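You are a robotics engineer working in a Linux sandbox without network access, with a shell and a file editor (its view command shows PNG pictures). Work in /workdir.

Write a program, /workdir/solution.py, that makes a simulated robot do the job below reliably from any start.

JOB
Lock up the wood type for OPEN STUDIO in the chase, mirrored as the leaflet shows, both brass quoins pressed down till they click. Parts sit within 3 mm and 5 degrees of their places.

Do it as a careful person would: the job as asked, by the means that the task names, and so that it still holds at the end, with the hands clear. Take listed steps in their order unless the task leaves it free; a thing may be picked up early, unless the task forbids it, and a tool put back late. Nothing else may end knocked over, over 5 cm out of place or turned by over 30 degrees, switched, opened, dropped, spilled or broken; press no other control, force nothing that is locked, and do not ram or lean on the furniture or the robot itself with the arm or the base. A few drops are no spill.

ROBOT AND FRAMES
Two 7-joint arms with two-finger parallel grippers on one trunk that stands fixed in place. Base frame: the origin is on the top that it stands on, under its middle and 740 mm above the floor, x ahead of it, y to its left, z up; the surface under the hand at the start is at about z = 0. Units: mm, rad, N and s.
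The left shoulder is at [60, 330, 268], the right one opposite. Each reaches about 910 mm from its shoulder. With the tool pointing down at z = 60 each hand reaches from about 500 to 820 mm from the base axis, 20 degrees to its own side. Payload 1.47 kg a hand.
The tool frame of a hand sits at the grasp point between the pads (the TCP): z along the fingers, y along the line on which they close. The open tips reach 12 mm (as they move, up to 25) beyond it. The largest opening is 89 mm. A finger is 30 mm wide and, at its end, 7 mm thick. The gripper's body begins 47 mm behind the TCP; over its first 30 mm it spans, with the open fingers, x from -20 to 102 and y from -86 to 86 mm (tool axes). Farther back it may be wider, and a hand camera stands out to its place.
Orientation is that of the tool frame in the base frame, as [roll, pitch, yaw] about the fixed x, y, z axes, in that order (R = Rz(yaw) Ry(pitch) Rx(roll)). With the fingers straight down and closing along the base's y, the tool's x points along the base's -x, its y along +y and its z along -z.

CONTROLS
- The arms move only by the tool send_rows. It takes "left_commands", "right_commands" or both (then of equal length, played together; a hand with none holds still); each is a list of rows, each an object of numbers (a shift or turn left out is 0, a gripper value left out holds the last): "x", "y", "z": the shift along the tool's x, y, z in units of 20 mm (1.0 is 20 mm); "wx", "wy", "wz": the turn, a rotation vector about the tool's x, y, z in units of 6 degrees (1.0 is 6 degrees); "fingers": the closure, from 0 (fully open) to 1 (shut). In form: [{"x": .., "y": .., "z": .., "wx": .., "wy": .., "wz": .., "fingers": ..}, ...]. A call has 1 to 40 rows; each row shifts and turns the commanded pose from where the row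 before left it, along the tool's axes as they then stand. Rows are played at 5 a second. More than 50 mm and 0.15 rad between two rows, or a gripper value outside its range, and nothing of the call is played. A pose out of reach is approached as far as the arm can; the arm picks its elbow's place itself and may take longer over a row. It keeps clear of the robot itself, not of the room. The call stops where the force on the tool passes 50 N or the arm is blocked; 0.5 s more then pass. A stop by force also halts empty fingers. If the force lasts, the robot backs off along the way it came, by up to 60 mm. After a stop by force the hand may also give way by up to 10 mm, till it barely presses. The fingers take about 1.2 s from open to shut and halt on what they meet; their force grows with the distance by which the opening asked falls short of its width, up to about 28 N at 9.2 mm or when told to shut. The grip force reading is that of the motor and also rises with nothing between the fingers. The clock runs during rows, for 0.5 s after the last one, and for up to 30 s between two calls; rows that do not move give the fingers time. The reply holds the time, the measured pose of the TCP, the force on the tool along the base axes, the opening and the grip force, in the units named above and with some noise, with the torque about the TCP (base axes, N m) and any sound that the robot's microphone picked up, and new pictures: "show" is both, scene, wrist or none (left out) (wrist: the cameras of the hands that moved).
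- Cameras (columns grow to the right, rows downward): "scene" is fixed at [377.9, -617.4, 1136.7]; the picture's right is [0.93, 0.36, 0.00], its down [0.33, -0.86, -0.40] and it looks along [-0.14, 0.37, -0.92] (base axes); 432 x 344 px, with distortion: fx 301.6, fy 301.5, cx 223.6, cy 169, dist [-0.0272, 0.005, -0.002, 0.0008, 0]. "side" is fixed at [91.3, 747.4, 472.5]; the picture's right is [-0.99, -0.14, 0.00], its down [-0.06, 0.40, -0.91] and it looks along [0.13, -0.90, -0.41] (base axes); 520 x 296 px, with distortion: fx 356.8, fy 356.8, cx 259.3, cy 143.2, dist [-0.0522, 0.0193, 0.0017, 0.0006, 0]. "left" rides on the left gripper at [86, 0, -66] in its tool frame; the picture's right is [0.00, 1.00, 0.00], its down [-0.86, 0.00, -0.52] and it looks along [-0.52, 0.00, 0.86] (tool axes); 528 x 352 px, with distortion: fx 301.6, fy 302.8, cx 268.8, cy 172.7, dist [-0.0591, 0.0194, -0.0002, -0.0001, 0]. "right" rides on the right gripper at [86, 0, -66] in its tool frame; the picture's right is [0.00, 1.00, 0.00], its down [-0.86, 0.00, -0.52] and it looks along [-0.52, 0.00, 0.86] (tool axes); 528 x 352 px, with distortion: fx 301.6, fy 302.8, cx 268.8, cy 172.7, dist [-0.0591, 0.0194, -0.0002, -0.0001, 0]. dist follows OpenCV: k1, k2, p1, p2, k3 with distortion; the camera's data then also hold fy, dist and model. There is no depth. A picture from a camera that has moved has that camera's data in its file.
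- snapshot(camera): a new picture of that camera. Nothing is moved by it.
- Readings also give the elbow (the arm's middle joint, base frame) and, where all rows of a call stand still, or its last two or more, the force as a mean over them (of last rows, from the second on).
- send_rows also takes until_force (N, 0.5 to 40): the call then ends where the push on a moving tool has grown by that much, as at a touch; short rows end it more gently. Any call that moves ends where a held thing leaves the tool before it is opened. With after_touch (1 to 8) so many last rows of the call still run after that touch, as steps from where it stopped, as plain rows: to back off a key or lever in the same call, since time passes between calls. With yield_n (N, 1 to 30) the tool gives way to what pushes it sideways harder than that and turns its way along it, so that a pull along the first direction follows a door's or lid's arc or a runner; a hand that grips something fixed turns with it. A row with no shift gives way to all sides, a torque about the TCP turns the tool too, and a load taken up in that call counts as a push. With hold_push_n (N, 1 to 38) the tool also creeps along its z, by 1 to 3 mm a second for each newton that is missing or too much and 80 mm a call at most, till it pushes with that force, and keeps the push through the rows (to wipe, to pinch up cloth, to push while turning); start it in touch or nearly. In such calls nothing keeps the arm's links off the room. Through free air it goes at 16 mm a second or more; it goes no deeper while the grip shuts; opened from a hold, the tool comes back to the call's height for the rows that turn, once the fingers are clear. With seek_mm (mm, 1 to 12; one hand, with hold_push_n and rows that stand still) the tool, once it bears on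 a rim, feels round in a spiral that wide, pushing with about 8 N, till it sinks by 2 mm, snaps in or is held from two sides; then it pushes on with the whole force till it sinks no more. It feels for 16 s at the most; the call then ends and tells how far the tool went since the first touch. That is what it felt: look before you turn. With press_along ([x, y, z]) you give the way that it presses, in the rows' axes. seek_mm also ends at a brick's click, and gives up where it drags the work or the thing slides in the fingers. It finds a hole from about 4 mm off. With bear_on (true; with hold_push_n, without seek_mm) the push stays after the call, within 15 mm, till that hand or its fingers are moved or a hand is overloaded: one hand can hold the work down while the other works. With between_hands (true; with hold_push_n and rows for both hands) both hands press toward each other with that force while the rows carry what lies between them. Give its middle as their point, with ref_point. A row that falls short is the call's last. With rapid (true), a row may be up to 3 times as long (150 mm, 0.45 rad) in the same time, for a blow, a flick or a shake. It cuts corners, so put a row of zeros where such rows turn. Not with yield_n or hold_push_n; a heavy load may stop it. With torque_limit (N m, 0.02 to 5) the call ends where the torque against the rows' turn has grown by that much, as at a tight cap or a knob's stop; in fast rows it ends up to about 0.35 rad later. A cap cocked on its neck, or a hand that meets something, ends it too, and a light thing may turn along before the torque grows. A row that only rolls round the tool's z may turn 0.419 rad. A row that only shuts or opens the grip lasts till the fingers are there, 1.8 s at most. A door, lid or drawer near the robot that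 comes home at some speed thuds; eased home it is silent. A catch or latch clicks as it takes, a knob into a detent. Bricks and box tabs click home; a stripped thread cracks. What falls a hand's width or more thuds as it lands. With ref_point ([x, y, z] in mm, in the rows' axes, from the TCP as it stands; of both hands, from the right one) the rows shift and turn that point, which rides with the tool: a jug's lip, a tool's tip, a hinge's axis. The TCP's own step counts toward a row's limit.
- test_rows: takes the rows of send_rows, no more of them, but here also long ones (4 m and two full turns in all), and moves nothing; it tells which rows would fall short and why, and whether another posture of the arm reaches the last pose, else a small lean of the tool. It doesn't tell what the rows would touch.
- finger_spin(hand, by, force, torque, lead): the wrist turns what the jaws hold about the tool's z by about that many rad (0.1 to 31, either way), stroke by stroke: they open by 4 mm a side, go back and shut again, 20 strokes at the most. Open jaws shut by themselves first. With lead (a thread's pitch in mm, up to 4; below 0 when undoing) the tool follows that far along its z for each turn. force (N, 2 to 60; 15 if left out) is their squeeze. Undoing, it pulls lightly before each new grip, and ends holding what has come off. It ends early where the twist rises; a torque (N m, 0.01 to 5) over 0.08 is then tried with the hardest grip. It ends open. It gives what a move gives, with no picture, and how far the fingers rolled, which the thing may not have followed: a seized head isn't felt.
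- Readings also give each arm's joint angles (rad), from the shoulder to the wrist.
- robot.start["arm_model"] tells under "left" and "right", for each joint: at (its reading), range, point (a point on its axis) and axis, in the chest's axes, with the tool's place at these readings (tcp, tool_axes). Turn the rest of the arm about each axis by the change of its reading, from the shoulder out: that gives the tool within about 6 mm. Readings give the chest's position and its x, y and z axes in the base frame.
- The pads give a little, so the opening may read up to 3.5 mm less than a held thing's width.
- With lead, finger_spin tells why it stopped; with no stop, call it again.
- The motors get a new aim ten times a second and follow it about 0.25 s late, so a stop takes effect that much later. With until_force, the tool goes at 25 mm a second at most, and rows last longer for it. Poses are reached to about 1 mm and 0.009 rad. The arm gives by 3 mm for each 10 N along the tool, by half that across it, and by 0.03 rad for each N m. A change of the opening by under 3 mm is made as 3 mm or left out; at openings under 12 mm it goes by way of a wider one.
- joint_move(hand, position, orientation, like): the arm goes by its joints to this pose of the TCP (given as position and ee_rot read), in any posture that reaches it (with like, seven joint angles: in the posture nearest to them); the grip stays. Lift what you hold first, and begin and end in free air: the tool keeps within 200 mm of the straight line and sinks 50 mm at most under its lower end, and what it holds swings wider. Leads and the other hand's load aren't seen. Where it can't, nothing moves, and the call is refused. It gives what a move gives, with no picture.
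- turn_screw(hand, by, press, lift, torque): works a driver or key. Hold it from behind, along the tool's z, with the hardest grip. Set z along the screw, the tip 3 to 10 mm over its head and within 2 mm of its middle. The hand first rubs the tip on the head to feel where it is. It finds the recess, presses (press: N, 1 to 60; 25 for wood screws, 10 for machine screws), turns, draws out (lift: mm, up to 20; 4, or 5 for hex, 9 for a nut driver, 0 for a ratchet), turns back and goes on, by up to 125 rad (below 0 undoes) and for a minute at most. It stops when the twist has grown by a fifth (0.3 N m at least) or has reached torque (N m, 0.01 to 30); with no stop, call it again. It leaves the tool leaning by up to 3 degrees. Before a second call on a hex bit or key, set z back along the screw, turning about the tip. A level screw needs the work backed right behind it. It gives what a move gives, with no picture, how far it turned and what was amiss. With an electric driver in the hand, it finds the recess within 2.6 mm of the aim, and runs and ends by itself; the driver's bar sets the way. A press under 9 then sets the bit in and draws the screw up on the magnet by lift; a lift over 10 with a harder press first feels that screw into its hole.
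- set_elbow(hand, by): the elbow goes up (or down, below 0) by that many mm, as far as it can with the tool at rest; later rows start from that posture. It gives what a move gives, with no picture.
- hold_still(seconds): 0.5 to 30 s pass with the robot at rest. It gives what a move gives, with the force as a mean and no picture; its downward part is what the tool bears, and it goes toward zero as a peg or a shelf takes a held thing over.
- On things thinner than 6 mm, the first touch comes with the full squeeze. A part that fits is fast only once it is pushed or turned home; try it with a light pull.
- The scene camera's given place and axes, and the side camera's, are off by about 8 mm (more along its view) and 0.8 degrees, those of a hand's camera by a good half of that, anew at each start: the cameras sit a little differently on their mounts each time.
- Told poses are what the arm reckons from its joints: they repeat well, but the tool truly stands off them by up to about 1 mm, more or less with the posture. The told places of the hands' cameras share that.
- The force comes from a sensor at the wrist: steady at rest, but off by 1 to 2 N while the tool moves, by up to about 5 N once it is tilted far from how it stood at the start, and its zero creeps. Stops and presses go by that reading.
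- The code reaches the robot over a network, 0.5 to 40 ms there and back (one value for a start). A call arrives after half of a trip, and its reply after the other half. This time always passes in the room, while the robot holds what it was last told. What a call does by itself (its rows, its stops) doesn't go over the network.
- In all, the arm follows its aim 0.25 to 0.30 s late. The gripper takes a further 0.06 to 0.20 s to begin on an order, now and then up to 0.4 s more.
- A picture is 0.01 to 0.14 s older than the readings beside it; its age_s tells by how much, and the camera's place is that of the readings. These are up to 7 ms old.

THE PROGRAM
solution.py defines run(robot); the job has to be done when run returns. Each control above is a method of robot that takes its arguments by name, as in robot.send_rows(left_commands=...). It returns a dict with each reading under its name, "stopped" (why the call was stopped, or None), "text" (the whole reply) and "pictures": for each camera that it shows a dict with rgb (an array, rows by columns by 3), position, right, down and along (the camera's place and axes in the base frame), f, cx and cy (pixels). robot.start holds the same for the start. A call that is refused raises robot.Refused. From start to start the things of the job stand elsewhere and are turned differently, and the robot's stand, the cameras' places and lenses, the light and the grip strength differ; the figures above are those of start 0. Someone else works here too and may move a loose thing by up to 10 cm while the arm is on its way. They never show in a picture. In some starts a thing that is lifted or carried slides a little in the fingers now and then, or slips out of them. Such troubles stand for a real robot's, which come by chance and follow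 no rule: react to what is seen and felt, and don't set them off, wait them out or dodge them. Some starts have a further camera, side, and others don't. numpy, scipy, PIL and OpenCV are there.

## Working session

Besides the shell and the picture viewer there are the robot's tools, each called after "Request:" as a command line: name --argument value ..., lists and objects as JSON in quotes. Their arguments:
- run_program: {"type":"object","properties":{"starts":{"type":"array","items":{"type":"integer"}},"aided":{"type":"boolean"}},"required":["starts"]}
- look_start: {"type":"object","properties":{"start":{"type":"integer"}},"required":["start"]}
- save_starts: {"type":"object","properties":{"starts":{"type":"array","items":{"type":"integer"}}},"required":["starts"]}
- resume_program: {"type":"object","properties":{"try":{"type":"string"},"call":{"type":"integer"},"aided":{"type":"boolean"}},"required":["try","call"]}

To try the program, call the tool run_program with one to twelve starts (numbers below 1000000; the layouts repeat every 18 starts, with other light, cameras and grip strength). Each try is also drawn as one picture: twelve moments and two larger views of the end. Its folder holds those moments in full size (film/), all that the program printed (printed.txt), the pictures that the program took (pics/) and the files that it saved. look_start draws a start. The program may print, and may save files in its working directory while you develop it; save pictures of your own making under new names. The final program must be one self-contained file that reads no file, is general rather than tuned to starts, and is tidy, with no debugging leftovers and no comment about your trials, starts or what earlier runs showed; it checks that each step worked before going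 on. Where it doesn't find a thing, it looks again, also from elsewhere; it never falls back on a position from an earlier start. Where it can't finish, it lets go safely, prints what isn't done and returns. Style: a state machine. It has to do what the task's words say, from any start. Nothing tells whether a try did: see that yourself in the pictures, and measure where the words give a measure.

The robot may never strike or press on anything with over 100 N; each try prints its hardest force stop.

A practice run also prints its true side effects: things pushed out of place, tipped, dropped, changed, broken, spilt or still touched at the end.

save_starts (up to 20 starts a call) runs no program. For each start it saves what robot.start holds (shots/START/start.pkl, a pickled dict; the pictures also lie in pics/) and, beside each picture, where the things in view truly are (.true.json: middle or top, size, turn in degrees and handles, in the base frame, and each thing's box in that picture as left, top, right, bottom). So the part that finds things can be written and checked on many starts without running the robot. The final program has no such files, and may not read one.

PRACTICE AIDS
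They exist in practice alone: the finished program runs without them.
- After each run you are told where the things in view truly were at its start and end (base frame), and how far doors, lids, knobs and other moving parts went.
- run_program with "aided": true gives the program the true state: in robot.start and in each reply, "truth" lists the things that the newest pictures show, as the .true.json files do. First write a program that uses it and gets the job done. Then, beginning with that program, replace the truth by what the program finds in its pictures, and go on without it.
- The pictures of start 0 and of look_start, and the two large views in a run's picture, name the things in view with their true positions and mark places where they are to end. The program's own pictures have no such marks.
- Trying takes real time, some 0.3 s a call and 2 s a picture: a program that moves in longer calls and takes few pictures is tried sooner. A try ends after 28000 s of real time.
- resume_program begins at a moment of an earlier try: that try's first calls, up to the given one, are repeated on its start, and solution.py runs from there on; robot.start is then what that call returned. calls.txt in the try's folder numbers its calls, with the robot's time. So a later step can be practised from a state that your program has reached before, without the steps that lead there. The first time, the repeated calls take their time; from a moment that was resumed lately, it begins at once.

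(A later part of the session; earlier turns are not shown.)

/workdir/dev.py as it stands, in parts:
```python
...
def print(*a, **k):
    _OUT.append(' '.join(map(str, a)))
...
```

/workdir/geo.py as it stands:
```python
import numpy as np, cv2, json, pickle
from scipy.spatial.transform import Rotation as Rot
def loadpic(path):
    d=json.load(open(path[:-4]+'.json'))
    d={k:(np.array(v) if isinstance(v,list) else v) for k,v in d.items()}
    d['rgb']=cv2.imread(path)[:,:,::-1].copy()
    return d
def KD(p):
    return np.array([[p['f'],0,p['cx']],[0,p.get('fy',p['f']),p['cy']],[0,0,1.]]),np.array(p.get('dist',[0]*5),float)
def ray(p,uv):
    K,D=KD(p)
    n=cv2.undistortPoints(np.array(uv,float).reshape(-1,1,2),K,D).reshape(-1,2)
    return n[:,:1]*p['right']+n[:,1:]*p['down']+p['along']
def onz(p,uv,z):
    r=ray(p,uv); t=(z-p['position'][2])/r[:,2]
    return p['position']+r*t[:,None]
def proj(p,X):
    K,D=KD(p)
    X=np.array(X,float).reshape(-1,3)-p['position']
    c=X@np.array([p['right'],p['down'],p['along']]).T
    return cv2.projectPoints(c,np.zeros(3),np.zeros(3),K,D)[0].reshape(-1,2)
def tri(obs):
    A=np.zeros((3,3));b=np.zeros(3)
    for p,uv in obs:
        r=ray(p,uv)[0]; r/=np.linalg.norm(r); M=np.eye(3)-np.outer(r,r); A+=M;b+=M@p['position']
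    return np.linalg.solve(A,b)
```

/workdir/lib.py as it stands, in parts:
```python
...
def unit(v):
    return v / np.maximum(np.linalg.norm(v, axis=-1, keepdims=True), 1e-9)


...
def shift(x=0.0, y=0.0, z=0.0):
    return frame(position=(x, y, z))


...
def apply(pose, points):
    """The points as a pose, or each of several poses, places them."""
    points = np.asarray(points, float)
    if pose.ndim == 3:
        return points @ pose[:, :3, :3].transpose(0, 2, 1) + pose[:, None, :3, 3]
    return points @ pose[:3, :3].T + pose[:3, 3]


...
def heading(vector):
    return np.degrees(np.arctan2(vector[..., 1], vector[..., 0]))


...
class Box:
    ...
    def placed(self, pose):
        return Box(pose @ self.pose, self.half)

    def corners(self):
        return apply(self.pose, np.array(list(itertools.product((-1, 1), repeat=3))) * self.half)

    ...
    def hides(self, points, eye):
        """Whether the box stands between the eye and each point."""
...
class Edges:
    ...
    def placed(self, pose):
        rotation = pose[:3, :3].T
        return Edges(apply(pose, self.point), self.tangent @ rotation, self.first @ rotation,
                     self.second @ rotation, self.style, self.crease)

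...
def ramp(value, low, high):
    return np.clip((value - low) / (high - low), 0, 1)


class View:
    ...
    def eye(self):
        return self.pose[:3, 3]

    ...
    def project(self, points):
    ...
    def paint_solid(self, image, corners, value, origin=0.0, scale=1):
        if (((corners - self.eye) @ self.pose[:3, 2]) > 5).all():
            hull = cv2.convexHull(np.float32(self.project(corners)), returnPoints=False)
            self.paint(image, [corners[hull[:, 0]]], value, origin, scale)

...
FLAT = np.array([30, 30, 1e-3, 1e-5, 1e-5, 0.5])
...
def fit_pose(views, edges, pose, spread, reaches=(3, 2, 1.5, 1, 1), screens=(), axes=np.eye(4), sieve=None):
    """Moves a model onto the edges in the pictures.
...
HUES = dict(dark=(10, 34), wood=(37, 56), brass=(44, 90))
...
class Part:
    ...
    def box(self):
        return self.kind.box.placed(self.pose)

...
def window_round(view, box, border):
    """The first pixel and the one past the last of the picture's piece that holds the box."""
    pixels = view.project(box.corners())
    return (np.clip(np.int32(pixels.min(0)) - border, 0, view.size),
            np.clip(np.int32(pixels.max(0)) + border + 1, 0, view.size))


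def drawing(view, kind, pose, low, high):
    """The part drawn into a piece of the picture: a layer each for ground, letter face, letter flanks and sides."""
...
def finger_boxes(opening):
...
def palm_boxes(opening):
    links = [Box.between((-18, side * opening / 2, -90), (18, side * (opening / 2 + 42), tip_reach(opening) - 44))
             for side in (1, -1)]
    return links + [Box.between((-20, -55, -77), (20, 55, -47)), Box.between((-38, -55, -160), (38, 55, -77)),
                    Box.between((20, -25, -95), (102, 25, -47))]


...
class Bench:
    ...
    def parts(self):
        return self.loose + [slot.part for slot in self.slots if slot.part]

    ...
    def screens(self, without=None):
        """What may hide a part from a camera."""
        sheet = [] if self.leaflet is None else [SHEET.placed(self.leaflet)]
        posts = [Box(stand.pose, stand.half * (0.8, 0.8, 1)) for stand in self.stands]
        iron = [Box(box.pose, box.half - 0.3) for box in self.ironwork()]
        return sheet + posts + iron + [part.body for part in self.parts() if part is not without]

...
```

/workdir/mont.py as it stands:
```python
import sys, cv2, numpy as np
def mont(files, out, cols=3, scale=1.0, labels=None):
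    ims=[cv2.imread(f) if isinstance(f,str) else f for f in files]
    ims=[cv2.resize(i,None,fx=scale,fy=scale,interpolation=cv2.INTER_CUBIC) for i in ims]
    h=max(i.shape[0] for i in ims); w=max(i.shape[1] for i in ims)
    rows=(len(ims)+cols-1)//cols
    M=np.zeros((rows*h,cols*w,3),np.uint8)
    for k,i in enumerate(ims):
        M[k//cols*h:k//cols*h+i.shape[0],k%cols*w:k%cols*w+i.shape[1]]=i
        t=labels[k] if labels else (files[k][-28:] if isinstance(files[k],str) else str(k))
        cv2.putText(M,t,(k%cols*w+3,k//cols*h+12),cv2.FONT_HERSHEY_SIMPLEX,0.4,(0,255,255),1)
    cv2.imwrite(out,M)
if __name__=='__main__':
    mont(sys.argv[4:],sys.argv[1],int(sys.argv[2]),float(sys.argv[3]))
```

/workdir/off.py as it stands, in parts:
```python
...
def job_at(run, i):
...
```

Request:
run_program --starts '[0,1,3]'

```text
start 0: the program ran to its end; ended at 555 s after 350 calls; force stops 0; side effects: none; picture: runs/014_start0/film.png
truly, at the start (base frame, mm): star block middle [388.0, 36.0, 12.0], turned -61.0 degrees; letter o block middle [114.0, -471.0, 12.0], turned -114.0 degrees; letter p block middle [94.0, 73.0, 12.0], turned 96.0 degrees; letter e block middle [203.0, -475.0, 12.0], turned 10.0 degrees; letter n block middle [349.0, 113.0, 12.0], turned 5.0 degrees; star block middle [588.0, -457.0, 12.0], turned -83.0 degrees; letter s block middle [215.0, -227.0, 12.0], turned 127.0 degrees; letter t block middle [156.0, -57.0, 12.0], turned -99.0 degrees; letter u block middle [173.0, -648.0, 12.0], turned -59.0 degrees; letter d block middle [314.0, 38.0, 12.0], turned -50.0 degrees; letter i block middle [449.0, -446.0, 12.0], turned -60.0 degrees; letter o block middle [483.0, 210.0, 12.0], turned 146.0 degrees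; thin reglet middle [178.0, 248.0, 6.0], turned -13.0 degrees; long spacing bar middle [279.0, -486.0, 9.0], turned -82.0 degrees; short spacing bar middle [486.0, 70.0, 9.0], turned 94.0 degrees; short quoin middle [380.0, -603.0, 8.0], turned -53.0 degrees
truly, at the end (base frame, mm): star block middle [419.0, -256.0, 32.0], turned -90.0 degrees; letter o block middle [419.0, -230.0, 32.0], turned -90.0 degrees; letter p block middle [419.0, -201.0, 32.0], turned -90.0 degrees; letter e block middle [419.0, -175.0, 32.0], turned -90.0 degrees; letter n block middle [419.0, -147.0, 32.0], turned -90.0 degrees; star block middle [419.0, -120.0, 32.0], turned -90.0 degrees; letter s block middle [215.0, -227.0, 12.0], turned 127.0 degrees; letter t block middle [156.0, -57.0, 12.0], turned -99.0 degrees; letter u block middle [173.0, -648.0, 12.0], turned -59.0 degrees; letter d block middle [314.0, 38.0, 12.0], turned -50.0 degrees; letter i block middle [449.0, -446.0, 12.0], turned -60.0 degrees; letter o block middle [483.0, 210.0, 12.0], turned 146.0 degrees; thin reglet middle [388.0, -187.0, 29.0], turned 90.0 degrees; long spacing bar middle [279.0, -486.0, 9.0], turned -82.0 degrees; short spacing bar middle [486.0, 70.0, 9.0], turned 94.0 degrees; short quoin middle [380.0, -603.0, 8.0], turned -53.0 degrees
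APPROACH: the right hand finds no way to [221. 237. 129.]
APPROACH: the right hand finds no way to [183. 246. 131.]
APPROACH: the right hand finds no way to [203. 241. 128.]
SEARCH: the right hand finds no way to [ -80. -180.  260.]
not done: the reglet is not in the chase
not done: the S is not in the chase
not done: the T is not in the chase
not done: the U is not in the chase
not done: the D is not in the chase
not done: the I is not in the chase
not done: the O is not in the chase
not done: the long bar is not in the chase
not done: the short bar is not in the chase
not done: the long quoin is not in the chase
END calls 350 pics 82 clock 555 wall 331 cpu 49 troubles 4

start 1: the program ran to its end; ended at 578 s after 349 calls; force stops 0; side effects: none; picture: runs/014_start1/film.png
truly, at the start (base frame, mm): star block middle [537.0, -133.0, 12.0], turned -47.0 degrees; letter o block middle [518.0, -318.0, 12.0], turned 98.0 degrees; letter p block middle [496.0, 323.0, 12.0], turned 177.0 degrees; letter e block middle [154.0, -497.0, 12.0], turned -65.0 degrees; letter n block middle [360.0, 313.0, 12.0], turned -71.0 degrees; star block middle [372.0, -474.0, 12.0], turned 109.0 degrees; letter s block middle [237.0, -309.0, 12.0], turned -13.0 degrees; letter t block middle [168.0, -10.0, 12.0], turned -71.0 degrees; letter u block middle [367.0, -285.0, 12.0], turned 149.0 degrees; letter d block middle [252.0, 282.0, 12.0], turned -53.0 degrees; letter i block middle [506.0, -233.0, 12.0], turned -49.0 degrees; letter o block middle [395.0, 379.0, 12.0], turned 65.0 degrees; thin reglet middle [247.0, 412.0, 6.0], turned -174.0 degrees; long spacing bar middle [440.0, -340.0, 9.0], turned -88.0 degrees; short spacing bar middle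 [494.0, 158.0, 9.0], turned -119.0 degrees; short quoin middle [224.0, -241.0, 8.0], turned -129.0 degrees
truly, at the end (base frame, mm): star block middle [419.0, -156.0, 32.0], turned -90.0 degrees; letter o block middle [419.0, -130.0, 32.0], turned 90.0 degrees; letter p block middle [419.0, -101.0, 32.0], turned -90.0 degrees; letter e block middle [419.0, -75.0, 32.0], turned -90.0 degrees; letter n block middle [419.0, -47.0, 32.0], turned -90.0 degrees; star block middle [419.0, -20.0, 32.0], turned 90.0 degrees; letter s block middle [237.0, -309.0, 12.0], turned -13.0 degrees; letter t block middle [168.0, -10.0, 12.0], turned -71.0 degrees; letter u block middle [367.0, -285.0, 12.0], turned 149.0 degrees; letter d block middle [252.0, 282.0, 12.0], turned -53.0 degrees; letter i block middle [506.0, -233.0, 12.0], turned -49.0 degrees; letter o block middle [395.0, 379.0, 12.0], turned 65.0 degrees; thin reglet middle [388.0, -87.0, 29.0], turned -90.0 degrees; long spacing bar middle [440.0, -340.0, 9.0], turned -88.0 degrees; short spacing bar middle [494.0, 158.0, 9.0], turned -119.0 degrees; short quoin middle [224.0, -241.0, 8.0], turned -129.0 degrees
SEARCH: the left hand finds no way to [-80. 180. 260.]
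SEARCH: the right hand finds no way to [ -73. -167.  208.]
SEARCH: the right hand finds no way to [ -90. -186.  196.]
SEARCH: the right hand finds no way to [ -85. -100.  144.]
SEARCH: the left hand finds no way to [-63. 160. 208.]
not done: the reglet is not in the chase
not done: the S is not in the chase
not done: the T is not in the chase
not done: the U is not in the chase
not done: the D is not in the chase
not done: the I is not in the chase
not done: the O is not in the chase
not done: the long bar is not in the chase
not done: the short bar is not in the chase
END calls 349 pics 74 clock 578 wall 320 cpu 41 troubles 5

start 3: the program ran to its end; ended at 786 s after 463 calls; force stops 0; side effects: none; picture: runs/014_start3/film.png
truly, at the start (base frame, mm): star block middle [206.0, 47.0, 12.0], turned 128.0 degrees; letter o block middle [151.0, -446.0, 12.0], turned 104.0 degrees; letter p block middle [109.0, 75.0, 12.0], turned 125.0 degrees; letter e block middle [435.0, -449.0, 12.0], turned -76.0 degrees; letter n block middle [542.0, -51.0, 12.0], turned -29.0 degrees; star block middle [502.0, -382.0, 12.0], turned -64.0 degrees; letter s block middle [248.0, -602.0, 12.0], turned 138.0 degrees; letter t block middle [113.0, -17.0, 12.0], turned 71.0 degrees; letter u block middle [319.0, -379.0, 12.0], turned -167.0 degrees; letter d block middle [202.0, -181.0, 12.0], turned 30.0 degrees; letter i block middle [229.0, -340.0, 12.0], turned 4.0 degrees; letter o block middle [246.0, 266.0, 12.0], turned -37.0 degrees; thin reglet middle [315.0, 67.0, 6.0], turned 72.0 degrees; long spacing bar middle [571.0, -515.0, 9.0], turned -43.0 degrees; short spacing bar middle [558.0, 203.0, 9.0], turned -153.0 degrees; short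 quoin middle [390.0, -662.0, 8.0], turned 112.0 degrees
truly, at the end (base frame, mm): star block middle [419.0, -120.0, 32.0], turned 90.0 degrees; letter o block middle [419.0, -230.0, 32.0], turned -90.0 degrees; letter p block middle [419.0, -201.0, 32.0], turned -90.0 degrees; letter e block middle [419.0, -175.0, 32.0], turned -90.0 degrees; letter n block middle [419.0, -147.0, 32.0], turned -90.0 degrees; star block middle [419.0, -256.0, 32.0], turned -90.0 degrees; letter s block middle [356.0, -252.0, 32.0], turned -90.0 degrees; letter t block middle [356.0, -225.0, 32.0], turned -90.0 degrees; letter u block middle [356.0, -197.0, 32.0], turned -90.0 degrees; letter d block middle [356.0, -167.0, 32.0], turned -90.0 degrees; letter i block middle [356.0, -146.0, 32.0], turned 90.0 degrees; letter o block middle [357.0, -124.0, 32.0], turned -90.0 degrees; thin reglet middle [387.0, -187.0, 29.0], turned -90.0 degrees; long spacing bar middle [571.0, -515.0, 9.0], turned -43.0 degrees; short spacing bar middle [558.0, 203.0, 9.0], turned -153.0 degrees; short quoin middle [390.0, -662.0, 8.0], turned 112.0 degrees
SET_IN: the reglet met something on its way down
APPROACH: the left hand finds no way to [ 240. -338.  131.]
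not done: the long bar is not in the chase
not done: the short bar is not in the chase
not done: the long quoin is not in the chase
not done: the short quoin is not in the chase
END calls 463 pics 90 clock 786 wall 469 cpu 62 troubles 2
```

```bash
cd /workdir && for s in 0 1; do echo "== $s"; grep -n "reglet" runs/014_start$s/out.txt | head -1; awk '/APPROACH reglet/{f=1} f' runs/014_start$s/out.txt | cut -c1-220 | head -45; done
```

```text
== 0
34:  loose short bar(486,69):0.84 D(314,38):0.89 N(350,112):0.91 O(484,208):0.88 U(170,-649):0.84 short quoin(378,-604):0.90 long bar(278,-488):0.71 E(202,-475):0.82 I(447,-448):0.81 S(213,-227):0.84 T(156,-57):0.90 long quoin(208,58):0.87 P(94,73):0.89 reglet(178,248):0.85 leads [[650, -111], [655, -9], [578, -467], [662, -325], [639, -213], [617, -309], [-54, -539], [-54, -338], [-54, 93], [-54, 247], [270, 532]]
#186 t=324 APPROACH reglet [right]
    #187 test: right hand would fall short: row 14 (row 14: the arm would meet the other arm; short by 7.0 mm and 0.035 rad; another posture of the arm reaches the last pose)
APPROACH: the right hand finds no way to [221. 237. 129.]
#187 t=324 RECOVER reglet [right]
#189 t=326 APPROACH reglet [right]
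    #192 test: right hand would fall short: row 14 (row 14: the arm would meet the other arm; short by 21.0 mm and 0.105 rad; another posture of the arm reaches the last pose)
APPROACH: the right hand finds no way to [183. 246. 131.]
#192 t=326 RECOVER reglet [right]
#194 t=328 APPROACH reglet [right]
    #197 test: right hand would fall short: row 14 (row 14: the arm would meet the other arm; short by 19.0 mm and 0.087 rad; no clear posture reaches the last pose from here; it does with the tool turned by [0.262, -0.0
APPROACH: the right hand finds no way to [203. 241. 128.]
#197 t=329 RECOVER reglet [right]
#199 t=330 APPROACH reglet [right]
    #202 joint_move right t=335.8 at [209.5, -700.3, 200.4] F [0.2, -0.2, 0.0] w 88.4   [-65. -11.  -3. 134.  -0.  58. -59.]
  reglet at [177.8 247.9   6. ] up [-1.  0. -0.] score 0.88 left w18.0 o34.0 lean 22 rest True q [-11. -28. -13. 158. -10.  72.  -4.] -> PICK
#204 t=342 PICK reglet [left]
#208 t=349 SET_ASIDE reglet [left]
  in hand reglet moved [ 2.9  0.1 13.8] turned [ 0.  11.2  0.1] score 0.57 w 17.6
#214 t=358 APPROACH reglet [left]
  reglet at [353.1 178.8   6. ] up [-1.  0. -0.] score 0.88 left w18.0 o34.0 lean 0 rest False q [-11. -11. -16. 146.  -4.  44.  -3.] -> PICK
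#216 t=360 PICK reglet [left]
#220 t=367 HAND_OVER reglet [left]
  in hand reglet moved [-2.4  0.   3.4] turned [ 0.2 -0.6  0.3] score 0.83 w 17.6
#231 t=386 SET_IN reglet [right]
    #232 set_elbow right t=387.1 at [370.8, 24.3, 98.3] F [-0.4, -0.6, 0.1] w 12.0   [-86. -15. 120. 139.  87.  51. 138.]
  in hand reglet moved [ 0.3 -0.2 -1. ] turned [-0.1 -0.7  0.2] score 0.66 w 12.0
    #237 send_rows right t=396.2 at [368.5, -230.5, 52.2] F [-0.3, 0.4, 0.1] w 12.0 stopped in row 7 (right hand): TOUCH  
#239 t=398 PUSH_HOME reglet [right]
    #243 joint_move right t=406.4 at [211.5, -702.5, 202.5] F [0.0, 0.3, 0.5] w 88.8   [-69. -11.   1. 133.   0.  58. 120.]
    #248 send_rows left t=419.6 at [422.7, -187.1, 43.9] F [-1.2, 0.6, -0.3] w 88.8 stopped in row 16 (left hand): TOUCH  
  forme N(-0.0,0.3,0.1|0.84) star(-0.2,0.4,0.2|0.84) off [ 0.1 -0.3  0. ]
#250 t=423 SEARCH reglet [left]
  loose short bar(487,70):0.72 D(314,38):0.89 O(483,208):0.91 U(170,-649):0.84 short quoin(378,-604):0.90 long bar(277,-489):0.75 I(448,-446):0.84 S(213,-227):0.84 T(156,-58):0.88 long quoin(207,58):0.87 leads [[650, -11
#252 t=428 SEARCH reglet [left]
    #255 joint_move left t=433.8 at [213.3, 701.9, 199.0] F [-0.3, 0.7, -0.1] w 88.8   [-65. -11.  -2. 134.  -0.  57.  46.]
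  loose short bar(487,70):0.72 D(314,38):0.89 O(483,208):0.91 U(170,-649):0.84 short quoin(378,-604):0.90 long bar(277,-484):0.84 I(448,-446):0.84 S(213,-227):0.84 T(156,-58):0.88 long quoin(207,58):0.87 leads [[650, -11
#257 t=441 SEARCH reglet [right]
  loose short bar(487,70):0.72 D(314,38):0.89 O(483,208):0.91 U(170,-649):0.84 short quoin(378,-604):0.90 long bar(277,-484):0.84 I(448,-446):0.84 S(213,-227):0.84 T(156,-58):0.88 long quoin(207,58):0.87 leads [[650, -11
#259 t=443 SEARCH reglet [right]
  loose short bar(487,70):0.72 D(314,38):0.89 O(483,208):0.91 U(170,-649):0.84 short quoin(378,-604):0.90 long bar(277,-484):0.84 I(448,-446):0.84 S(213,-227):0.84 T(156,-58):0.88 long quoin(207,58):0.87 leads [[650, -11
#261 t=445 SEARCH reglet [right]
SEARCH: the right hand finds no way to [ -80. -180.  260.]
#261 t=445 RECOVER reglet [right]
#263 t=448 SEARCH reglet [right]
  loose short bar(487,70):0.72 D(314,38):0.89 O(483,208):0.91 U(170,-649):0.84 short quoin(378,-604):0.90 long bar(277,-484):0.84 I(448,-446):0.84 S(213,-227):0.84 T(156,-58):0.88 long quoin(207,58):0.87 leads [[650, -11
== 1
38:  loose I(505,-236):0.79 short bar(494,158):0.88 N(360,313):0.81 star(372,-472):0.94 long bar(438,-340):0.77 U(367,-284):0.87 T(168,-8):0.90 long quoin(161,117):0.91 S(234,-309):0.86 short quoin(222,-241):0.82 D(252,281):0.85 O(395,379):0.90 reglet(247,411):0.91 leads [[666, -4], [693, 120], [715, -305], [712, -234], [666, -299], [676, -48], [324, 586], [733, -341]]
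#190 t=338 APPROACH reglet [right]
  reglet at [247.5 412.7   6. ] up [-1.  0. -0.] score 0.92 left w18.0 o34.0 lean 0 rest False q [ 20. -39.   1. 168.   1.  52.  14.] -> PICK
#194 t=346 PICK reglet [left]
#198 t=353 HAND_OVER reglet [left]
  in hand reglet moved [-2.1  0.2  2.8] turned [-0.  -0.6  0.3] score 0.88 w 17.5
    #210 joint_move left t=375.6 at [210.1, 699.5, 200.4] F [0.0, -0.3, -0.2] w 88.5   [-68. -12.  -0. 134.   0.  57. -28.]
#210 t=376 SET_IN reglet [right]
  in hand reglet moved [-0.4 -0.2 -1.2] turned [-0.1 -0.8  0.4] score 0.64 w 11.9
    #215 send_rows right t=384.4 at [367.3, -129.5, 52.2] F [-0.5, 0.8, -0.3] w 11.9 stopped in row 6 (right hand): TOUCH  
#217 t=386 PUSH_HOME reglet [right]
    #225 send_rows left t=404.5 at [423.0, -85.7, 44.0] F [-1.7, 0.2, 0.3] w 88.9 stopped in row 15 (left hand): TOUCH  
  forme N(0.0,0.3,0.2|0.80) star(-0.3,0.2,0.1|0.83) off [ 0.  -0.4  0. ]
#227 t=408 SEARCH reglet [left]
  loose I(505,-236):0.79 short bar(494,157):0.83 long bar(442,-342):0.83 U(369,-285):0.86 T(168,-8):0.90 long quoin(161,121):0.86 S(238,-311):0.81 short quoin(227,-241):0.86 D(252,282):0.83 O(396,378):0.89 leads [[666, -
#229 t=412 SEARCH reglet [left]
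  loose I(508,-230):0.87 short bar(494,157):0.83 long bar(442,-342):0.83 U(369,-285):0.86 T(168,-8):0.90 long quoin(161,121):0.86 S(238,-311):0.81 short quoin(227,-241):0.86 D(252,282):0.83 O(396,378):0.89 leads [[666, -
#233 t=420 SEARCH reglet [right]
  loose I(508,-230):0.85 short bar(494,157):0.83 long bar(442,-342):0.83 U(369,-285):0.86 T(168,-8):0.90 long quoin(161,121):0.86 S(238,-311):0.81 short quoin(227,-241):0.86 D(252,282):0.83 O(396,378):0.89 leads [[666, -
#235 t=422 SEARCH reglet [right]
  loose I(508,-230):0.85 short bar(494,157):0.83 long bar(442,-342):0.83 U(369,-285):0.86 T(168,-8):0.90 long quoin(164,118):0.87 S(238,-311):0.81 short quoin(227,-241):0.86 D(252,282):0.83 O(396,378):0.89 leads [[666, -
#237 t=427 SEARCH reglet [right]
    #240 joint_move right t=432.3 at [209.5, -700.8, 198.2] F [-0.2, 0.0, -0.2] w 88.5   [-68. -11.  -0. 134.   0.  57.  80.]
  loose I(508,-230):0.85 short bar(494,157):0.83 long bar(442,-342):0.83 U(369,-285):0.86 T(168,-8):0.90 long quoin(164,118):0.87 S(238,-311):0.81 short quoin(227,-241):0.86 D(252,282):0.83 O(396,378):0.89 leads [[666, -
#242 t=435 SEARCH reglet [left]
  loose I(508,-230):0.85 short bar(494,157):0.83 long bar(442,-342):0.83 U(369,-285):0.86 T(168,-8):0.90 long quoin(164,118):0.87 S(238,-311):0.81 short quoin(227,-241):0.86 D(252,282):0.83 O(396,378):0.89 leads [[666, -
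#244 t=437 SEARCH reglet [left]
  loose I(508,-230):0.85 short bar(494,157):0.83 long bar(442,-342):0.83 U(369,-285):0.86 T(168,-8):0.90 long quoin(164,118):0.87 S(238,-311):0.81 short quoin(227,-241):0.86 D(252,282):0.83 O(396,378):0.89 leads [[666, -
#248 t=441 SEARCH reglet [right]
  loose I(508,-230):0.85 short bar(494,157):0.83 long bar(442,-342):0.83 U(369,-285):0.86 T(168,-8):0.90 long quoin(164,118):0.87 S(238,-311):0.81 short quoin(227,-241):0.86 D(252,282):0.83 O(396,378):0.89 leads [[666, -
#252 t=446 SEARCH reglet [left]
  loose I(508,-230):0.85 short bar(494,157):0.83 long bar(442,-342):0.83 U(369,-285):0.86 T(168,-8):0.90 long quoin(164,118):0.87 S(238,-311):0.81 short quoin(227,-241):0.86 D(252,282):0.83 O(396,378):0.89 leads [[666, -
#254 t=448 SEARCH reglet [left]
    #257 joint_move left t=452.3 at [208.8, 701.1, 198.9] F [-0.3, 0.0, 0.0] w 88.5   [ -66.  -12.   -2.  134.   -0.   57. -115.]
  loose I(508,-230):0.85 short bar(494,157):0.83 long bar(443,-337):0.78 U(369,-285):0.86 T(168,-8):0.90 long quoin(164,118):0.87 S(238,-311):0.81 short quoin(227,-241):0.86 D(252,282):0.83 O(396,378):0.89 leads [[666, -
#259 t=456 SEARCH reglet [right]
SEARCH: the left hand finds no way to [-80. 180. 260.]
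#261 t=459 RECOVER reglet [left]
#263 t=462 SEARCH reglet [left]
  loose I(508,-230):0.85 short bar(494,157):0.83 long bar(443,-337):0.78 U(369,-285):0.86 T(168,-8):0.90 long quoin(164,118):0.87 S(238,-311):0.81 short quoin(227,-241):0.86 D(252,282):0.83 O(396,378):0.89 leads [[666, -
#267 t=465 SEARCH reglet [left]
  loose I(508,-230):0.85 short bar(494,157):0.83 long bar(443,-337):0.78 U(369,-285):0.86 T(168,-8):0.90 long quoin(164,118):0.87 S(238,-311):0.81 short quoin(227,-241):0.86 D(252,282):0.83 O(396,378):0.89 leads [[666, -
#271 t=470 SEARCH reglet [right]
    #272 set_elbow right t=471.2 at [-81.4, -479.7, 259.6] F [0.1, 0.0, -0.4] w 88.5   [-120.  -58.   -8.  154.   -8.   84.   56.]
  loose I(508,-230):0.85 short bar(494,157):0.83 long bar(443,-337):0.78 U(369,-285):0.86 T(168,-8):0.90 long quoin(164,118):0.87 S(238,-311):0.81 short quoin(227,-241):0.86 D(252,282):0.83 O(396,378):0.89 leads [[666, -
#276 t=477 SEARCH reglet [left]
```

```bash
cd /workdir && awk '/APPROACH reglet/{f=1} f' runs/014_start3/out.txt | cut -c1-220 | head -120
```

```text
#174 t=306 APPROACH reglet [left]
  reglet at [315.   67.9   6. ] up [-1. -0.  0.] score 0.89 left w18.0 o34.0 lean 0 rest False q [ -4.  -9. -47. 142. -10.  45.  64.] -> PICK
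#176 t=308 PICK reglet [left]
#180 t=315 HAND_OVER reglet [left]
  in hand reglet moved [-2.4 -0.   3.8] turned [ 0. -0. -0.] score 0.84 w 17.6
#191 t=336 SET_IN reglet [right]
    #192 set_elbow right t=337.5 at [369.4, 22.6, 100.6] F [-1.4, 0.6, -4.1] w 11.9   [-89. -13. 123. 139.  85.  50. 138.]
  in hand reglet moved [-0.9 -0.4 -1.2] turned [ 0.  -1.9  0.1] score 0.66 w 11.9
    #196 send_rows right t=344.6 at [368.6, -230.4, 62.9] F [0.3, 0.1, -0.3] w 11.9 stopped in row 5 (right hand): TOUCH  
SET_IN: the reglet met something on its way down
#196 t=345 RECOVER reglet [right]
#202 t=350 SET_ASIDE reglet [right]
  in hand reglet moved [-0.   0.   0.3] turned [-0.   0.3  0. ] score 0.67 w 11.9
#208 t=361 APPROACH reglet [right]
  reglet at [410.7  90.3   9. ] up [-0.  0. -1.] score 0.93 right w12.000000000000009 o28.000000000000007 lean 0 rest False q [-88. -28. 132. 106.  25.  56. 104.] -> PICK
#210 t=363 PICK reglet [right]
#214 t=370 SET_IN reglet [right]
  in hand reglet moved [ 1.  -0.2  1.2] turned [-0.1 -0.   0.1] score 0.78 w 11.9
    #219 send_rows right t=378.3 at [369.7, -186.7, 53.7] F [0.0, 0.7, -1.0] w 11.9 stopped in row 8 (right hand): TOUCH  
#221 t=380 PUSH_HOME reglet [right]
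    #225 joint_move right t=388.7 at [209.0, -702.8, 200.6] F [0.2, -0.3, -0.3] w 88.8   [-69. -11.   0. 133.   0.  58. 120.]
    #230 send_rows left t=400.5 at [423.2, -187.3, 44.8] F [-1.3, 0.8, 0.3] w 88.8 stopped in row 14 (left hand): TOUCH  
  forme N(0.2,0.2,0.0|0.82) star(-0.2,0.3,0.1|0.81) reglet(1.4,0.5,0.0|0.50) off [-0.1  0.1  0. ]
#232 t=404 APPROACH S [left]
    #235 joint_move left t=413.3 at [208.0, 699.4, 203.9] F [-0.1, 0.5, 0.1] w 88.8   [-67. -12.  -1. 134.  -1.  58. -43.]
  S at [ 249.2 -600.9   11.5] up [0. 0. 1.] score 0.83 right w50.0 o66.0 lean 0 rest False q [-44. -18. -12. 152.  -5.  45. -10.] -> PICK
#237 t=418 PICK S [right]
#241 t=426 SET_IN S [right]
  in hand S moved [-0.4 -0.2  0.3] turned [ 0.1 -0.7  0.3] score 0.77 w 50.0
    #246 send_rows right t=437.0 at [339.1, -246.3, 52.5] F [-0.4, 0.5, -0.3] w 50.0 stopped in row 6 (right hand): TOUCH  
#248 t=439 PUSH_HOME S [right]
    #254 send_rows right t=448.4 at [327.0, -251.9, 60.5] F [-2.1, -0.3, -0.2] w 4.3 stopped in row 21 (right hand): TOUCH  
  forme star(-0.2,0.3,0.1|0.81) reglet(1.4,0.5,0.0|0.50) S(-0.3,0.1,0.6|0.86) off [0.9 0.1 0. ]
#256 t=452 APPROACH T [right]
  T at [113.6 -16.9  11.5] up [-0.  0.  1.] score 0.87 right w26.0 o42.0 lean 22 rest True q [ 20. -28.  45. 153.  48.  62.  51.] -> PICK
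#258 t=456 PICK T [right]
#262 t=464 SET_ASIDE T [right]
  in hand T moved [-0.7 -0.2  1.2] turned [-0.1  2.1  0.1] score 0.80 w 25.9
    #266 send_rows right t=470.9 at [326.2, 37.4, 32.0] F [-1.0, 0.1, 0.8] w 25.9 stopped in row 13 (right hand): TOUCH  
#268 t=474 APPROACH T [right]
  T at [320.7  29.3  11.5] up [0. 0. 1.] score 0.91 right w50.0 o66.0 lean 0 rest False q [ 17.   3.  37. 131.  -3.  47.  96.] -> PICK
#270 t=477 PICK T [right]
#274 t=486 SET_IN T [right]
  in hand T moved [-1.  -0.1  0.2] turned [0.1 0.6 0.1] score 0.81 w 50.0
    #279 send_rows right t=497.0 at [338.0, -217.9, 51.7] F [0.0, 1.1, -0.2] w 50.0 stopped in row 13 (right hand): TOUCH  
#281 t=499 PUSH_HOME T [right]
    #287 send_rows right t=508.7 at [327.1, -219.0, 60.4] F [-1.7, -0.1, 0.0] w 4.1 stopped in row 21 (right hand): TOUCH  
  forme reglet(1.4,0.5,0.0|0.50) S(0.3,0.0,0.7|0.86) T(-0.0,0.2,0.2|0.86) off [ 0.8 -0.1  0. ]
#289 t=512 APPROACH U [right]
  U at [ 318.8 -378.5   11.5] up [0. 0. 1.] score 0.86 right w50.0 o66.0 lean 0 rest False q [-15. -34.   5. 164.   4.  50. -26.] -> PICK
#291 t=516 PICK U [right]
#295 t=524 SET_IN U [right]
  in hand U moved [-0.5 -0.3  0.3] turned [-0.2 -0.4  0. ] score 0.75 w 50.0
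    #300 send_rows right t=533.5 at [338.6, -192.7, 52.5] F [0.4, 0.5, -0.8] w 50.0 stopped in row 8 (right hand): TOUCH  
#302 t=536 PUSH_HOME U [right]
    #308 send_rows right t=545.2 at [327.3, -188.9, 60.5] F [-2.1, -0.2, -0.9] w 4.9 stopped in row 21 (right hand): TOUCH  
  forme S(0.5,-0.1,0.8|0.86) T(0.4,-0.1,0.4|0.87) U(0.5,0.1,0.7|0.86) off [ 0.6 -0.2  0. ]
#310 t=548 APPROACH D [right]
    #313 joint_move right t=553.9 at [207.3, -700.6, 200.0] F [0.1, -0.4, -0.4] w 88.3   [-66. -12.  -2. 134.  -1.  57. -70.]
  D at [ 202.2 -180.    11.5] up [-0.  0.  1.] score 0.82 left w50.0 o66.0 lean 0 rest False q [  44.  -45. -105.  108.  -48.   67.  -74.] -> PICK
#315 t=559 PICK D [left]
#319 t=567 SET_IN D [left]
    #320 set_elbow left t=568.1 at [197.6, -182.7, 89.5] F [0.3, 0.5, -0.2] w 50.0   [-83. -23. 157. 113.  13.  47.  96.]
  in hand D moved [-0.5 -0.2  0.4] turned [0.1 0.9 0.1] score 0.76 w 50.0
    #325 send_rows left t=579.1 at [339.1, -162.0, 51.4] F [0.2, 1.3, -0.2] w 50.0 stopped in row 10 (left hand): TOUCH  
#327 t=581 PUSH_HOME D [left]
    #333 send_rows left t=589.6 at [373.3, -158.8, 52.4] F [-0.9, 0.4, -0.2] w 88.8 stopped in row 16 (left hand): TOUCH  
  forme T(-0.1,0.3,0.0|0.85) U(-0.2,0.2,0.3|0.84) D(-0.5,0.3,0.1|0.86) off [-0.1  0.3  0. ]
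#335 t=593 APPROACH I [left]
    #336 test: left hand would fall short: row 12, 13, 14, 15, 16 (row 12: the arm would meet the other arm; short by 15.0 mm and 0.122 rad; no clear posture reaches the last pose from here; it does with the tool turned 
APPROACH: the left hand finds no way to [ 240. -338.  131.]
#336 t=593 RECOVER I [left]
#338 t=595 APPROACH I [left]
    #341 joint_move left t=603.2 at [209.5, 701.1, 200.8] F [0.3, 0.7, -0.6] w 88.8   [-69. -12.   1. 134.   1.  58. -34.]
  I at [ 229.3 -339.8   11.5] up [0. 0. 1.] score 0.74 right w50.0 o66.0 lean 22 rest True q [-35. -40.  35. 162.  17.  76. -22.] -> PICK
#343 t=606 PICK I [right]
#347 t=613 SET_ASIDE I [right]
  in hand I moved [-0.  -0.2  0.2] turned [-0.2  0.6  0.2] score 0.77 w 50.0
    #351 send_rows right t=619.6 at [388.9, -390.4, 30.2] F [-0.6, 0.5, -0.4] w 50.0 stopped in row 11 (right hand): TOUCH  
#353 t=622 APPROACH I [right]
  I at [ 379.  -389.8   11.5] up [ 0. -0.  1.] score 0.80 right w50.0 o66.0 lean 0 rest False q [-47. -21.  37. 151.  17.  47. -24.] -> PICK
#355 t=624 PICK I [right]
#359 t=631 SET_IN I [right]
  in hand I moved [-0.6 -0.2  1. ] turned [-0.1  1.3  0.1] score 0.86 w 50.0
    #364 send_rows right t=641.8 at [338.7, -134.1, 52.3] F [0.1, 0.7, -0.7] w 50.0 stopped in row 16 (right hand): TOUCH  
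#366 t=644 PUSH_HOME I [right]
    #374 send_rows left t=662.5 at [373.3, -147.9, 50.4] F [-1.2, 0.4, -0.6] w 88.8 stopped in row 15 (left hand): TOUCH  
  forme U(-0.2,0.3,0.0|0.86) D(-0.2,0.3,0.1|0.85) I(-0.4,0.3,0.3|0.84) off [0.  0.1 0. ]
#376 t=666 SEARCH O [left]
  loose short bar(559,203):0.81 short quoin(390,-661):0.90 long bar(571,-514):0.82 long quoin(110,183):0.85 leads [[688, -74], [721, 53], [-54, -244], [731, -397], [706, -295], [700, -361], [-54, -376], [-54, -176], [-52
#378 t=670 SEARCH O [left]
  loose short bar(559,203):0.81 short quoin(390,-661):0.90 long bar(571,-514):0.82 long quoin(110,183):0.85 O(246,266):0.85 leads [[688, -74], [721, 53], [-54, -244], [731, -397], [706, -295], [700, -361], [-54, -376], [
#380 t=673 APPROACH O [left]
    #381 set_elbow left t=674.7 at [407.9, 360.6, 259.6] F [0.0, 0.4, -0.2] w 88.8   [-160.   27.  158.  135.  -10.   70.  -41.]
    #384 joint_move left t=680.9 at [210.9, 702.4, 201.4] F [-0.1, 0.4, -0.5] w 88.8   [-69. -11.   1. 133.   0.  58. -28.]
  O at [247.5 265.7  11.5] up [ 0. -0.  1.] score 0.89 right w50.0 o66.0 lean 0 rest False q [ 44.  42.  40.  83. -28.  65. 127.] -> PICK
#386 t=688 PICK O [right]
#390 t=696 SET_IN O [right]
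  in hand O moved [-0.1 -0.2  0.1] turned [-0.2 -0.8  0.1] score 0.75 w 50.0
    #395 send_rows right t=706.4 at [338.5, -120.2, 51.9] F [0.1, 1.4, -0.2] w 50.0 stopped in row 12 (right hand): TOUCH  
#397 t=708 PUSH_HOME O [right]
    #403 send_rows right t=717.5 at [327.0, -116.9, 60.8] F [-2.0, -0.5, -0.4] w 3.5 stopped in row 20 (right hand): TOUCH  
  forme D(-0.3,0.1,0.5|0.84) I(-0.6,0.0,0.3|0.82) O(-1.0,0.3,0.3|0.89) off [0.2 1.4 0. ]
#405 t=721 APPROACH long bar [right]
  long bar at [ 571.  -514.3    9. ] up [-0.  0.  1.] score 0.82 right w18.00000000000001 o34.000000000000014 lean 0 rest False q [-20.  20.  -0. 107.   0.  53.  23.] -> CHOOSE
#407 t=724 SEARCH long bar [right]
  loose short bar(559,203):0.81 short quoin(390,-661):0.90 long quoin(109,185):0.78 long bar(571,-514):0.83 leads [[688, -74], [721, 53], [-54, -244], [731, -397], [706, -295], [700, -361], [-54, -376], [-54, -176], [-52
#409 t=727 APPROACH long bar [right]
  long bar at [ 570.6 -513.9    9. ] up [ 0. -0.  1.] score 0.83 right w18.00000000000001 o34.000000000000014 lean 0 rest False q [-19.  19.  -1. 108.   1.  52.  22.] -> CHOOSE
#411 t=730 SEARCH long bar [right]
  loose short bar(559,203):0.81 short quoin(390,-661):0.90 long quoin(109,185):0.78 long bar(571,-514):0.80 leads [[688, -74], [721, 53], [-54, -244], [731, -397], [706, -295], [700, -361], [-54, -376], [-54, -176], [-52
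#413 t=732 APPROACH long bar [right]
  long bar at [ 570.8 -513.7    9. ] up [ 0. -0.  1.] score 0.80 right w18.00000000000001 o34.000000000000014 lean 0 rest False q [-18.  19.  -2. 108.   1.  53.  22.] -> CHOOSE
#415 t=733 SEARCH long bar [right]
  loose short bar(559,203):0.81 short quoin(390,-661):0.90 long quoin(109,185):0.78 long bar(571,-514):0.80 leads [[688, -74], [721, 53], [-54, -244], [731, -397], [706, -295], [700, -361], [-54, -376], [-54, -176], [-52
#417 t=736 APPROACH long bar [right]
  long bar at [ 571.  -513.6    9. ] up [ 0. -0.  1.] score 0.80 right w18.00000000000001 o34.000000000000014 lean 0 rest False q [-20.  20.   0. 107.  -0.  54.  23.] -> CHOOSE
#419 t=737 SEARCH long bar [right]
  loose short bar(559,203):0.81 short quoin(390,-661):0.90 long quoin(109,185):0.78 long bar(571,-514):0.80 leads [[688, -74], [721, 53], [-54, -244], [731, -397], [706, -295], [700, -361], [-54, -376], [-54, -176], [-52
#421 t=739 APPROACH long bar [right]
```

```bash
cd /workdir && python3 show.py 14:3 n232 n407 n256 n405
```

```text
(no output)
```

View /workdir/v/show.png

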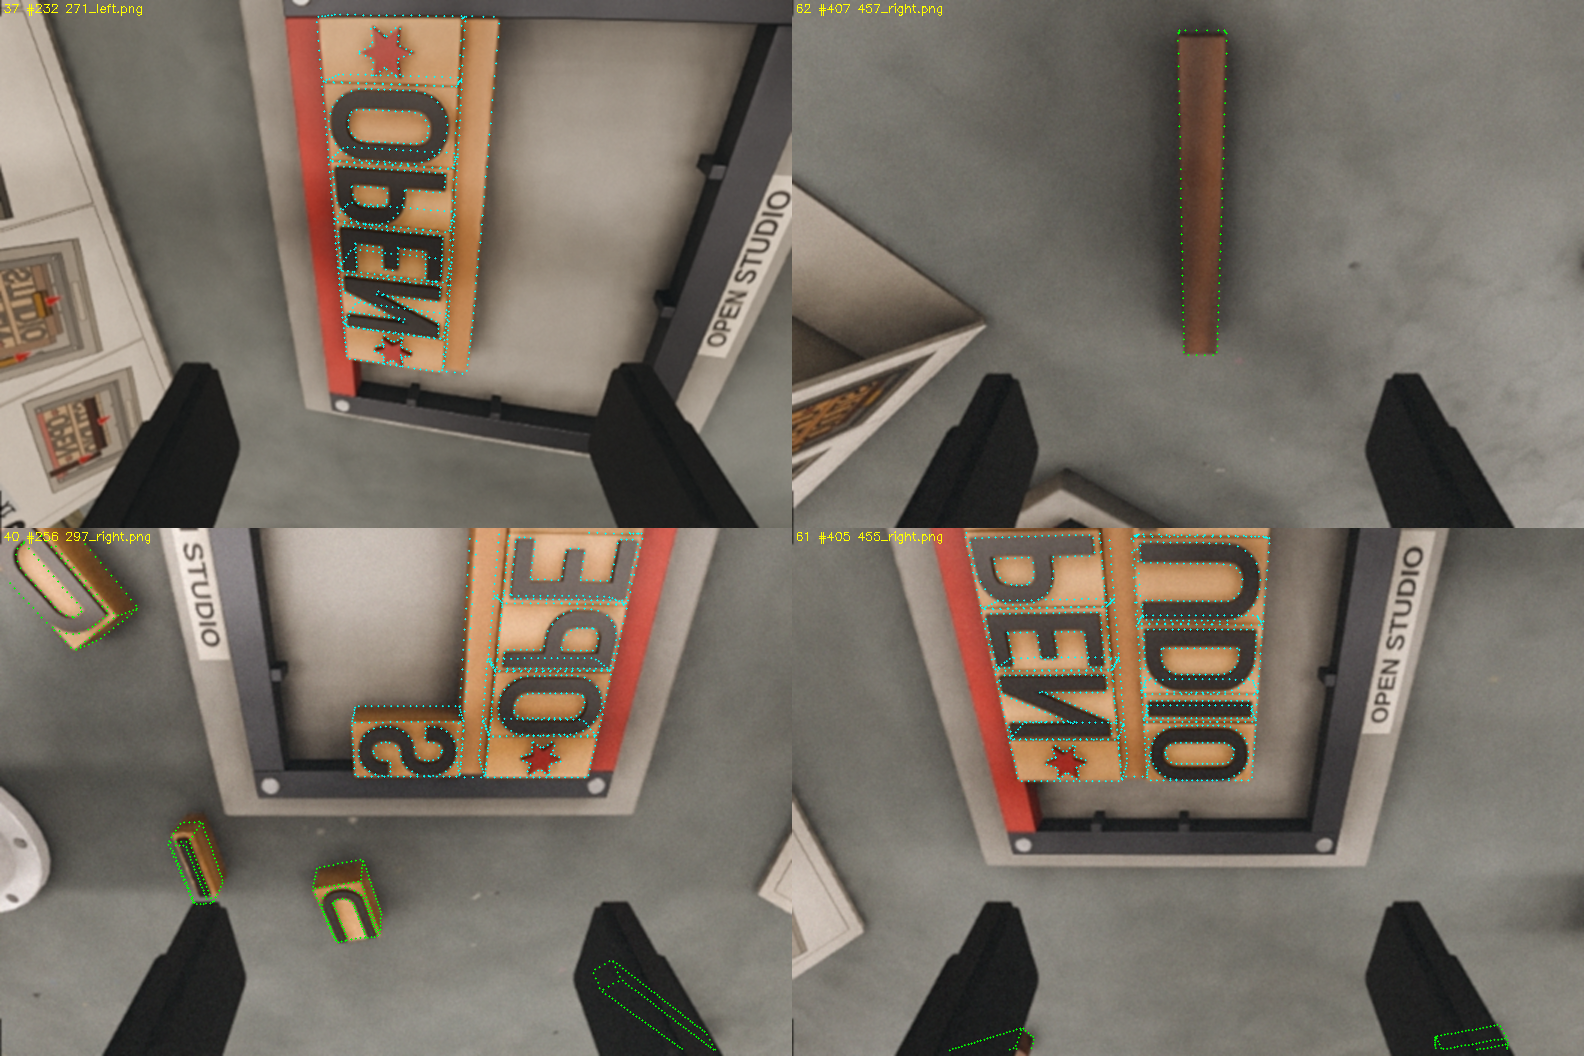

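```bash
cd /workdir && cat > t16.py <<'E'
from off import *
def lk(view, kind, pose, screens=(), deg=0, verbose=False):
    low, high = window_round(view, kind.box.placed(pose), 5)
    if (high - low < 12).any(): return 0.0
    layers = drawing(view, kind, pose, low, high)
    outline = layers[..., 0] < 0.5
    use = cv2.dilate(np.uint8(outline), np.ones((9, 9))) > 0
    core = apply(pose, kind.core)
    for screen in itertools.chain(view.screens, screens):
        mask = np.zeros(use.shape, np.uint8)
        view.paint_solid(mask, screen.corners(), 1, low)
        if mask.any():
            use &= (cv2.dilate(mask, np.ones((3, 3))) == 0) | (outline & ~screen.hides(core, view.eye).any())
    if (use & outline).sum() < 60: return 0.0
    window = np.s_[low[1]:high[1], low[0]:high[0]]
    rgb, chromas = view.rgb[window][use], view.chroma[window][use]
    px=np.argwhere(use)[:,::-1].astype(float); ends=view.project(apply(pose,[Y*kind.size[1]/2,-Y*kind.size[1]/2])); t=px@unit(ends[1]-ends[0]); t=(t-t.mean())/t.std()
    P=np.polynomial.legendre.legvander(t/1.8,deg)
    total = unexplained = 0.0; parts=[]
    for blur, seen in ((1.0, rgb.mean(1, keepdims=True)), (1.4, 1.5 * np.diff(rgb, axis=1))):
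        drawn = cv2.GaussianBlur(layers, (0, 0), blur)[use]
        A=(drawn[:,:,None]*P[:,None,:]).reshape(len(drawn),-1)
        ridge = 0.05 * np.eye(A.shape[1])
        seen = seen - P@np.linalg.lstsq(P,seen,rcond=None)[0]
        u=((seen - A @ np.linalg.solve(A.T @ A + ridge, A.T @ seen)) ** 2).sum()
        unexplained += u
        total += (seen ** 2).sum() + 9 * len(seen); parts.append((round(u/len(seen)),round((seen**2).mean()*seen.shape[1])))
    matter = drawn[:, 3:].sum(1) ** 4
    chroma = matter @ chromas / max(matter.sum(), 1e-6)
    least, most = HUES[kind.stuff]
    off_hue = max(least - heading(chroma), heading(chroma) - most)
    fitting = ramp(chroma.sum(), 0.08, 0.2) * (1 - 0.4 * ramp(off_hue, 0, 10))
    if verbose: print('   ',parts,'hue',heading(chroma).round(),chroma.sum().round(2),fitting)
    return fitting * (1 - unexplained / total)
for run,n,what in (('14:3','n232','slot'),('14:3','n256','slot'),('14:3','n405','slot'),('14:0','n250','slot'),('14:1','n227','slot'),('14:3','n407','long bar'),('14:3','n409','long bar')):
    j,e,v=job_at(run,n); b=j.bench
    v.screens=[x.placed(e['tool']) for x in finger_boxes(e['width'])+palm_boxes(e['width'])[:2]]
    p=b.slots[6].part if what=='slot' else next(q for q in b.loose if q.kind.name==what)
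    sc=b.screens(without=p)
    pose,sup,cnt=fit_pose([v],p.kind.edges,p.pose,FLAT,(4,3,2,1.5,1),sc,np.eye(4),p.kind.unhidden)
    print(run,n,p.kind.name,'sup %.2f'%sup,cnt,[round(lk(v,p.kind,pose,sc,d,d==0),2) for d in (0,1,2,3,4)], 'shifted',[round(lk(v,p.kind,pose@shift(3),sc,d),2) for d in (0,2,4)],[round(lk(v,p.kind,pose@shift(-3),sc,d),2) for d in (0,2,4)])
E
OMP_NUM_THREADS=1 python3 t16.py
```

```text
    [(353, 404), (85, 119)] hue 51.0 0.62 1.0
14:3 n232 reglet sup 0.80 84 [np.float64(0.19), np.float64(0.23), np.float64(0.25), np.float64(0.28), np.float64(0.28)] shifted [np.float64(0.14), np.float64(0.28), np.float64(0.34)] [np.float64(0.43), np.float64(0.51), np.float64(0.55)]
    [(430, 750), (44, 121)] hue 47.0 0.62 1.0
14:3 n256 reglet sup 0.57 55 [np.float64(0.47), np.float64(0.64), np.float64(0.67), np.float64(0.68), np.float64(0.69)] shifted [np.float64(0.09), np.float64(0.47), np.float64(0.55)] [np.float64(0.57), np.float64(0.67), np.float64(0.67)]
    [(121, 174), (24, 50)] hue 49.0 0.75 1.0
14:3 n405 reglet sup 0.64 12 [np.float64(0.4), np.float64(0.51), np.float64(0.55), np.float64(0.55), np.float64(0.55)] shifted [np.float64(0.5), np.float64(0.76), np.float64(0.81)] [np.float64(0.14), np.float64(0.27), np.float64(0.29)]
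    [(407, 451), (79, 108)] hue 52.0 0.63 1.0
14:0 n250 reglet sup 0.88 45 [np.float64(0.16), np.float64(0.18), np.float64(0.2), np.float64(0.26), np.float64(0.26)] shifted [np.float64(0.11), np.float64(0.24), np.float64(0.42)] [np.float64(0.51), np.float64(0.54), np.float64(0.59)]
    [(459, 494), (79, 120)] hue 50.0 0.65 1.0
14:1 n227 reglet sup 0.77 48 [np.float64(0.15), np.float64(0.2), np.float64(0.24), np.float64(0.26), np.float64(0.26)] shifted [np.float64(0.09), np.float64(0.31), np.float64(0.44)] [np.float64(0.54), np.float64(0.62), np.float64(0.67)]
    [(154, 172), (80, 436)] hue 29.0 0.51 1.0
14:3 n407 long bar sup 0.79 86 [np.float64(0.63), np.float64(0.69), np.float64(0.75), np.float64(0.78), np.float64(0.78)] shifted [np.float64(0.13), np.float64(0.16), np.float64(0.15)] [np.float64(0.28), np.float64(0.31), np.float64(0.32)]Traceback (most recent call last):
  File "/workdir/t16.py", line 38, in <module>
    p=b.slots[6].part if what=='slot' else next(q for q in b.loose if q.kind.name==what)
                                           ~~~~^^^^^^^^^^^^^^^^^^^^^^^^^^^^^^^^^^^^^^^^^
StopIteration
```

```bash
cd /workdir && cat > t17.py <<'E'
from off import *
ims=[]
for run,n in (('14:3','n232'),('14:0','n250'),('14:3','n256')):
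    j,e,v=job_at(run,n); b=j.bench; view=v
    v.screens=[x.placed(e['tool']) for x in finger_boxes(e['width'])+palm_boxes(e['width'])[:2]]
    p=b.slots[6].part; kind=p.kind
    screens=b.screens(without=p)
    pose,sup,cnt=fit_pose([v],p.kind.edges,p.pose,FLAT,(4,3,2,1.5,1),screens,np.eye(4),p.kind.unhidden)
    low, high = window_round(view, kind.box.placed(pose), 5)
    layers = drawing(view, kind, pose, low, high)
    outline = layers[..., 0] < 0.5
    use = cv2.dilate(np.uint8(outline), np.ones((9, 9))) > 0
    core = apply(pose, kind.core)
    for screen in itertools.chain(view.screens, screens):
        mask = np.zeros(use.shape, np.uint8)
        view.paint_solid(mask, screen.corners(), 1, low)
        if mask.any():
            use &= (cv2.dilate(mask, np.ones((3, 3))) == 0) | (outline & ~screen.hides(core, view.eye).any())
    window = np.s_[low[1]:high[1], low[0]:high[0]]
    rgb=view.rgb[window]
    ims+= [cv2.resize(np.uint8(x[...,::-1]),None,fx=3,fy=3,interpolation=cv2.INTER_NEAREST) for x in (rgb, rgb*use[...,None], np.stack([layers[...,k]*255 for k in (0,3,-1)],-1))]
H=max(i.shape[0] for i in ims)
cv2.imwrite('v/show.png',np.hstack([np.pad(i,((0,H-i.shape[0]),(0,6),(0,0))) for i in ims]))
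E
OMP_NUM_THREADS=1 python3 t17.py
```

```text
(no output)
```

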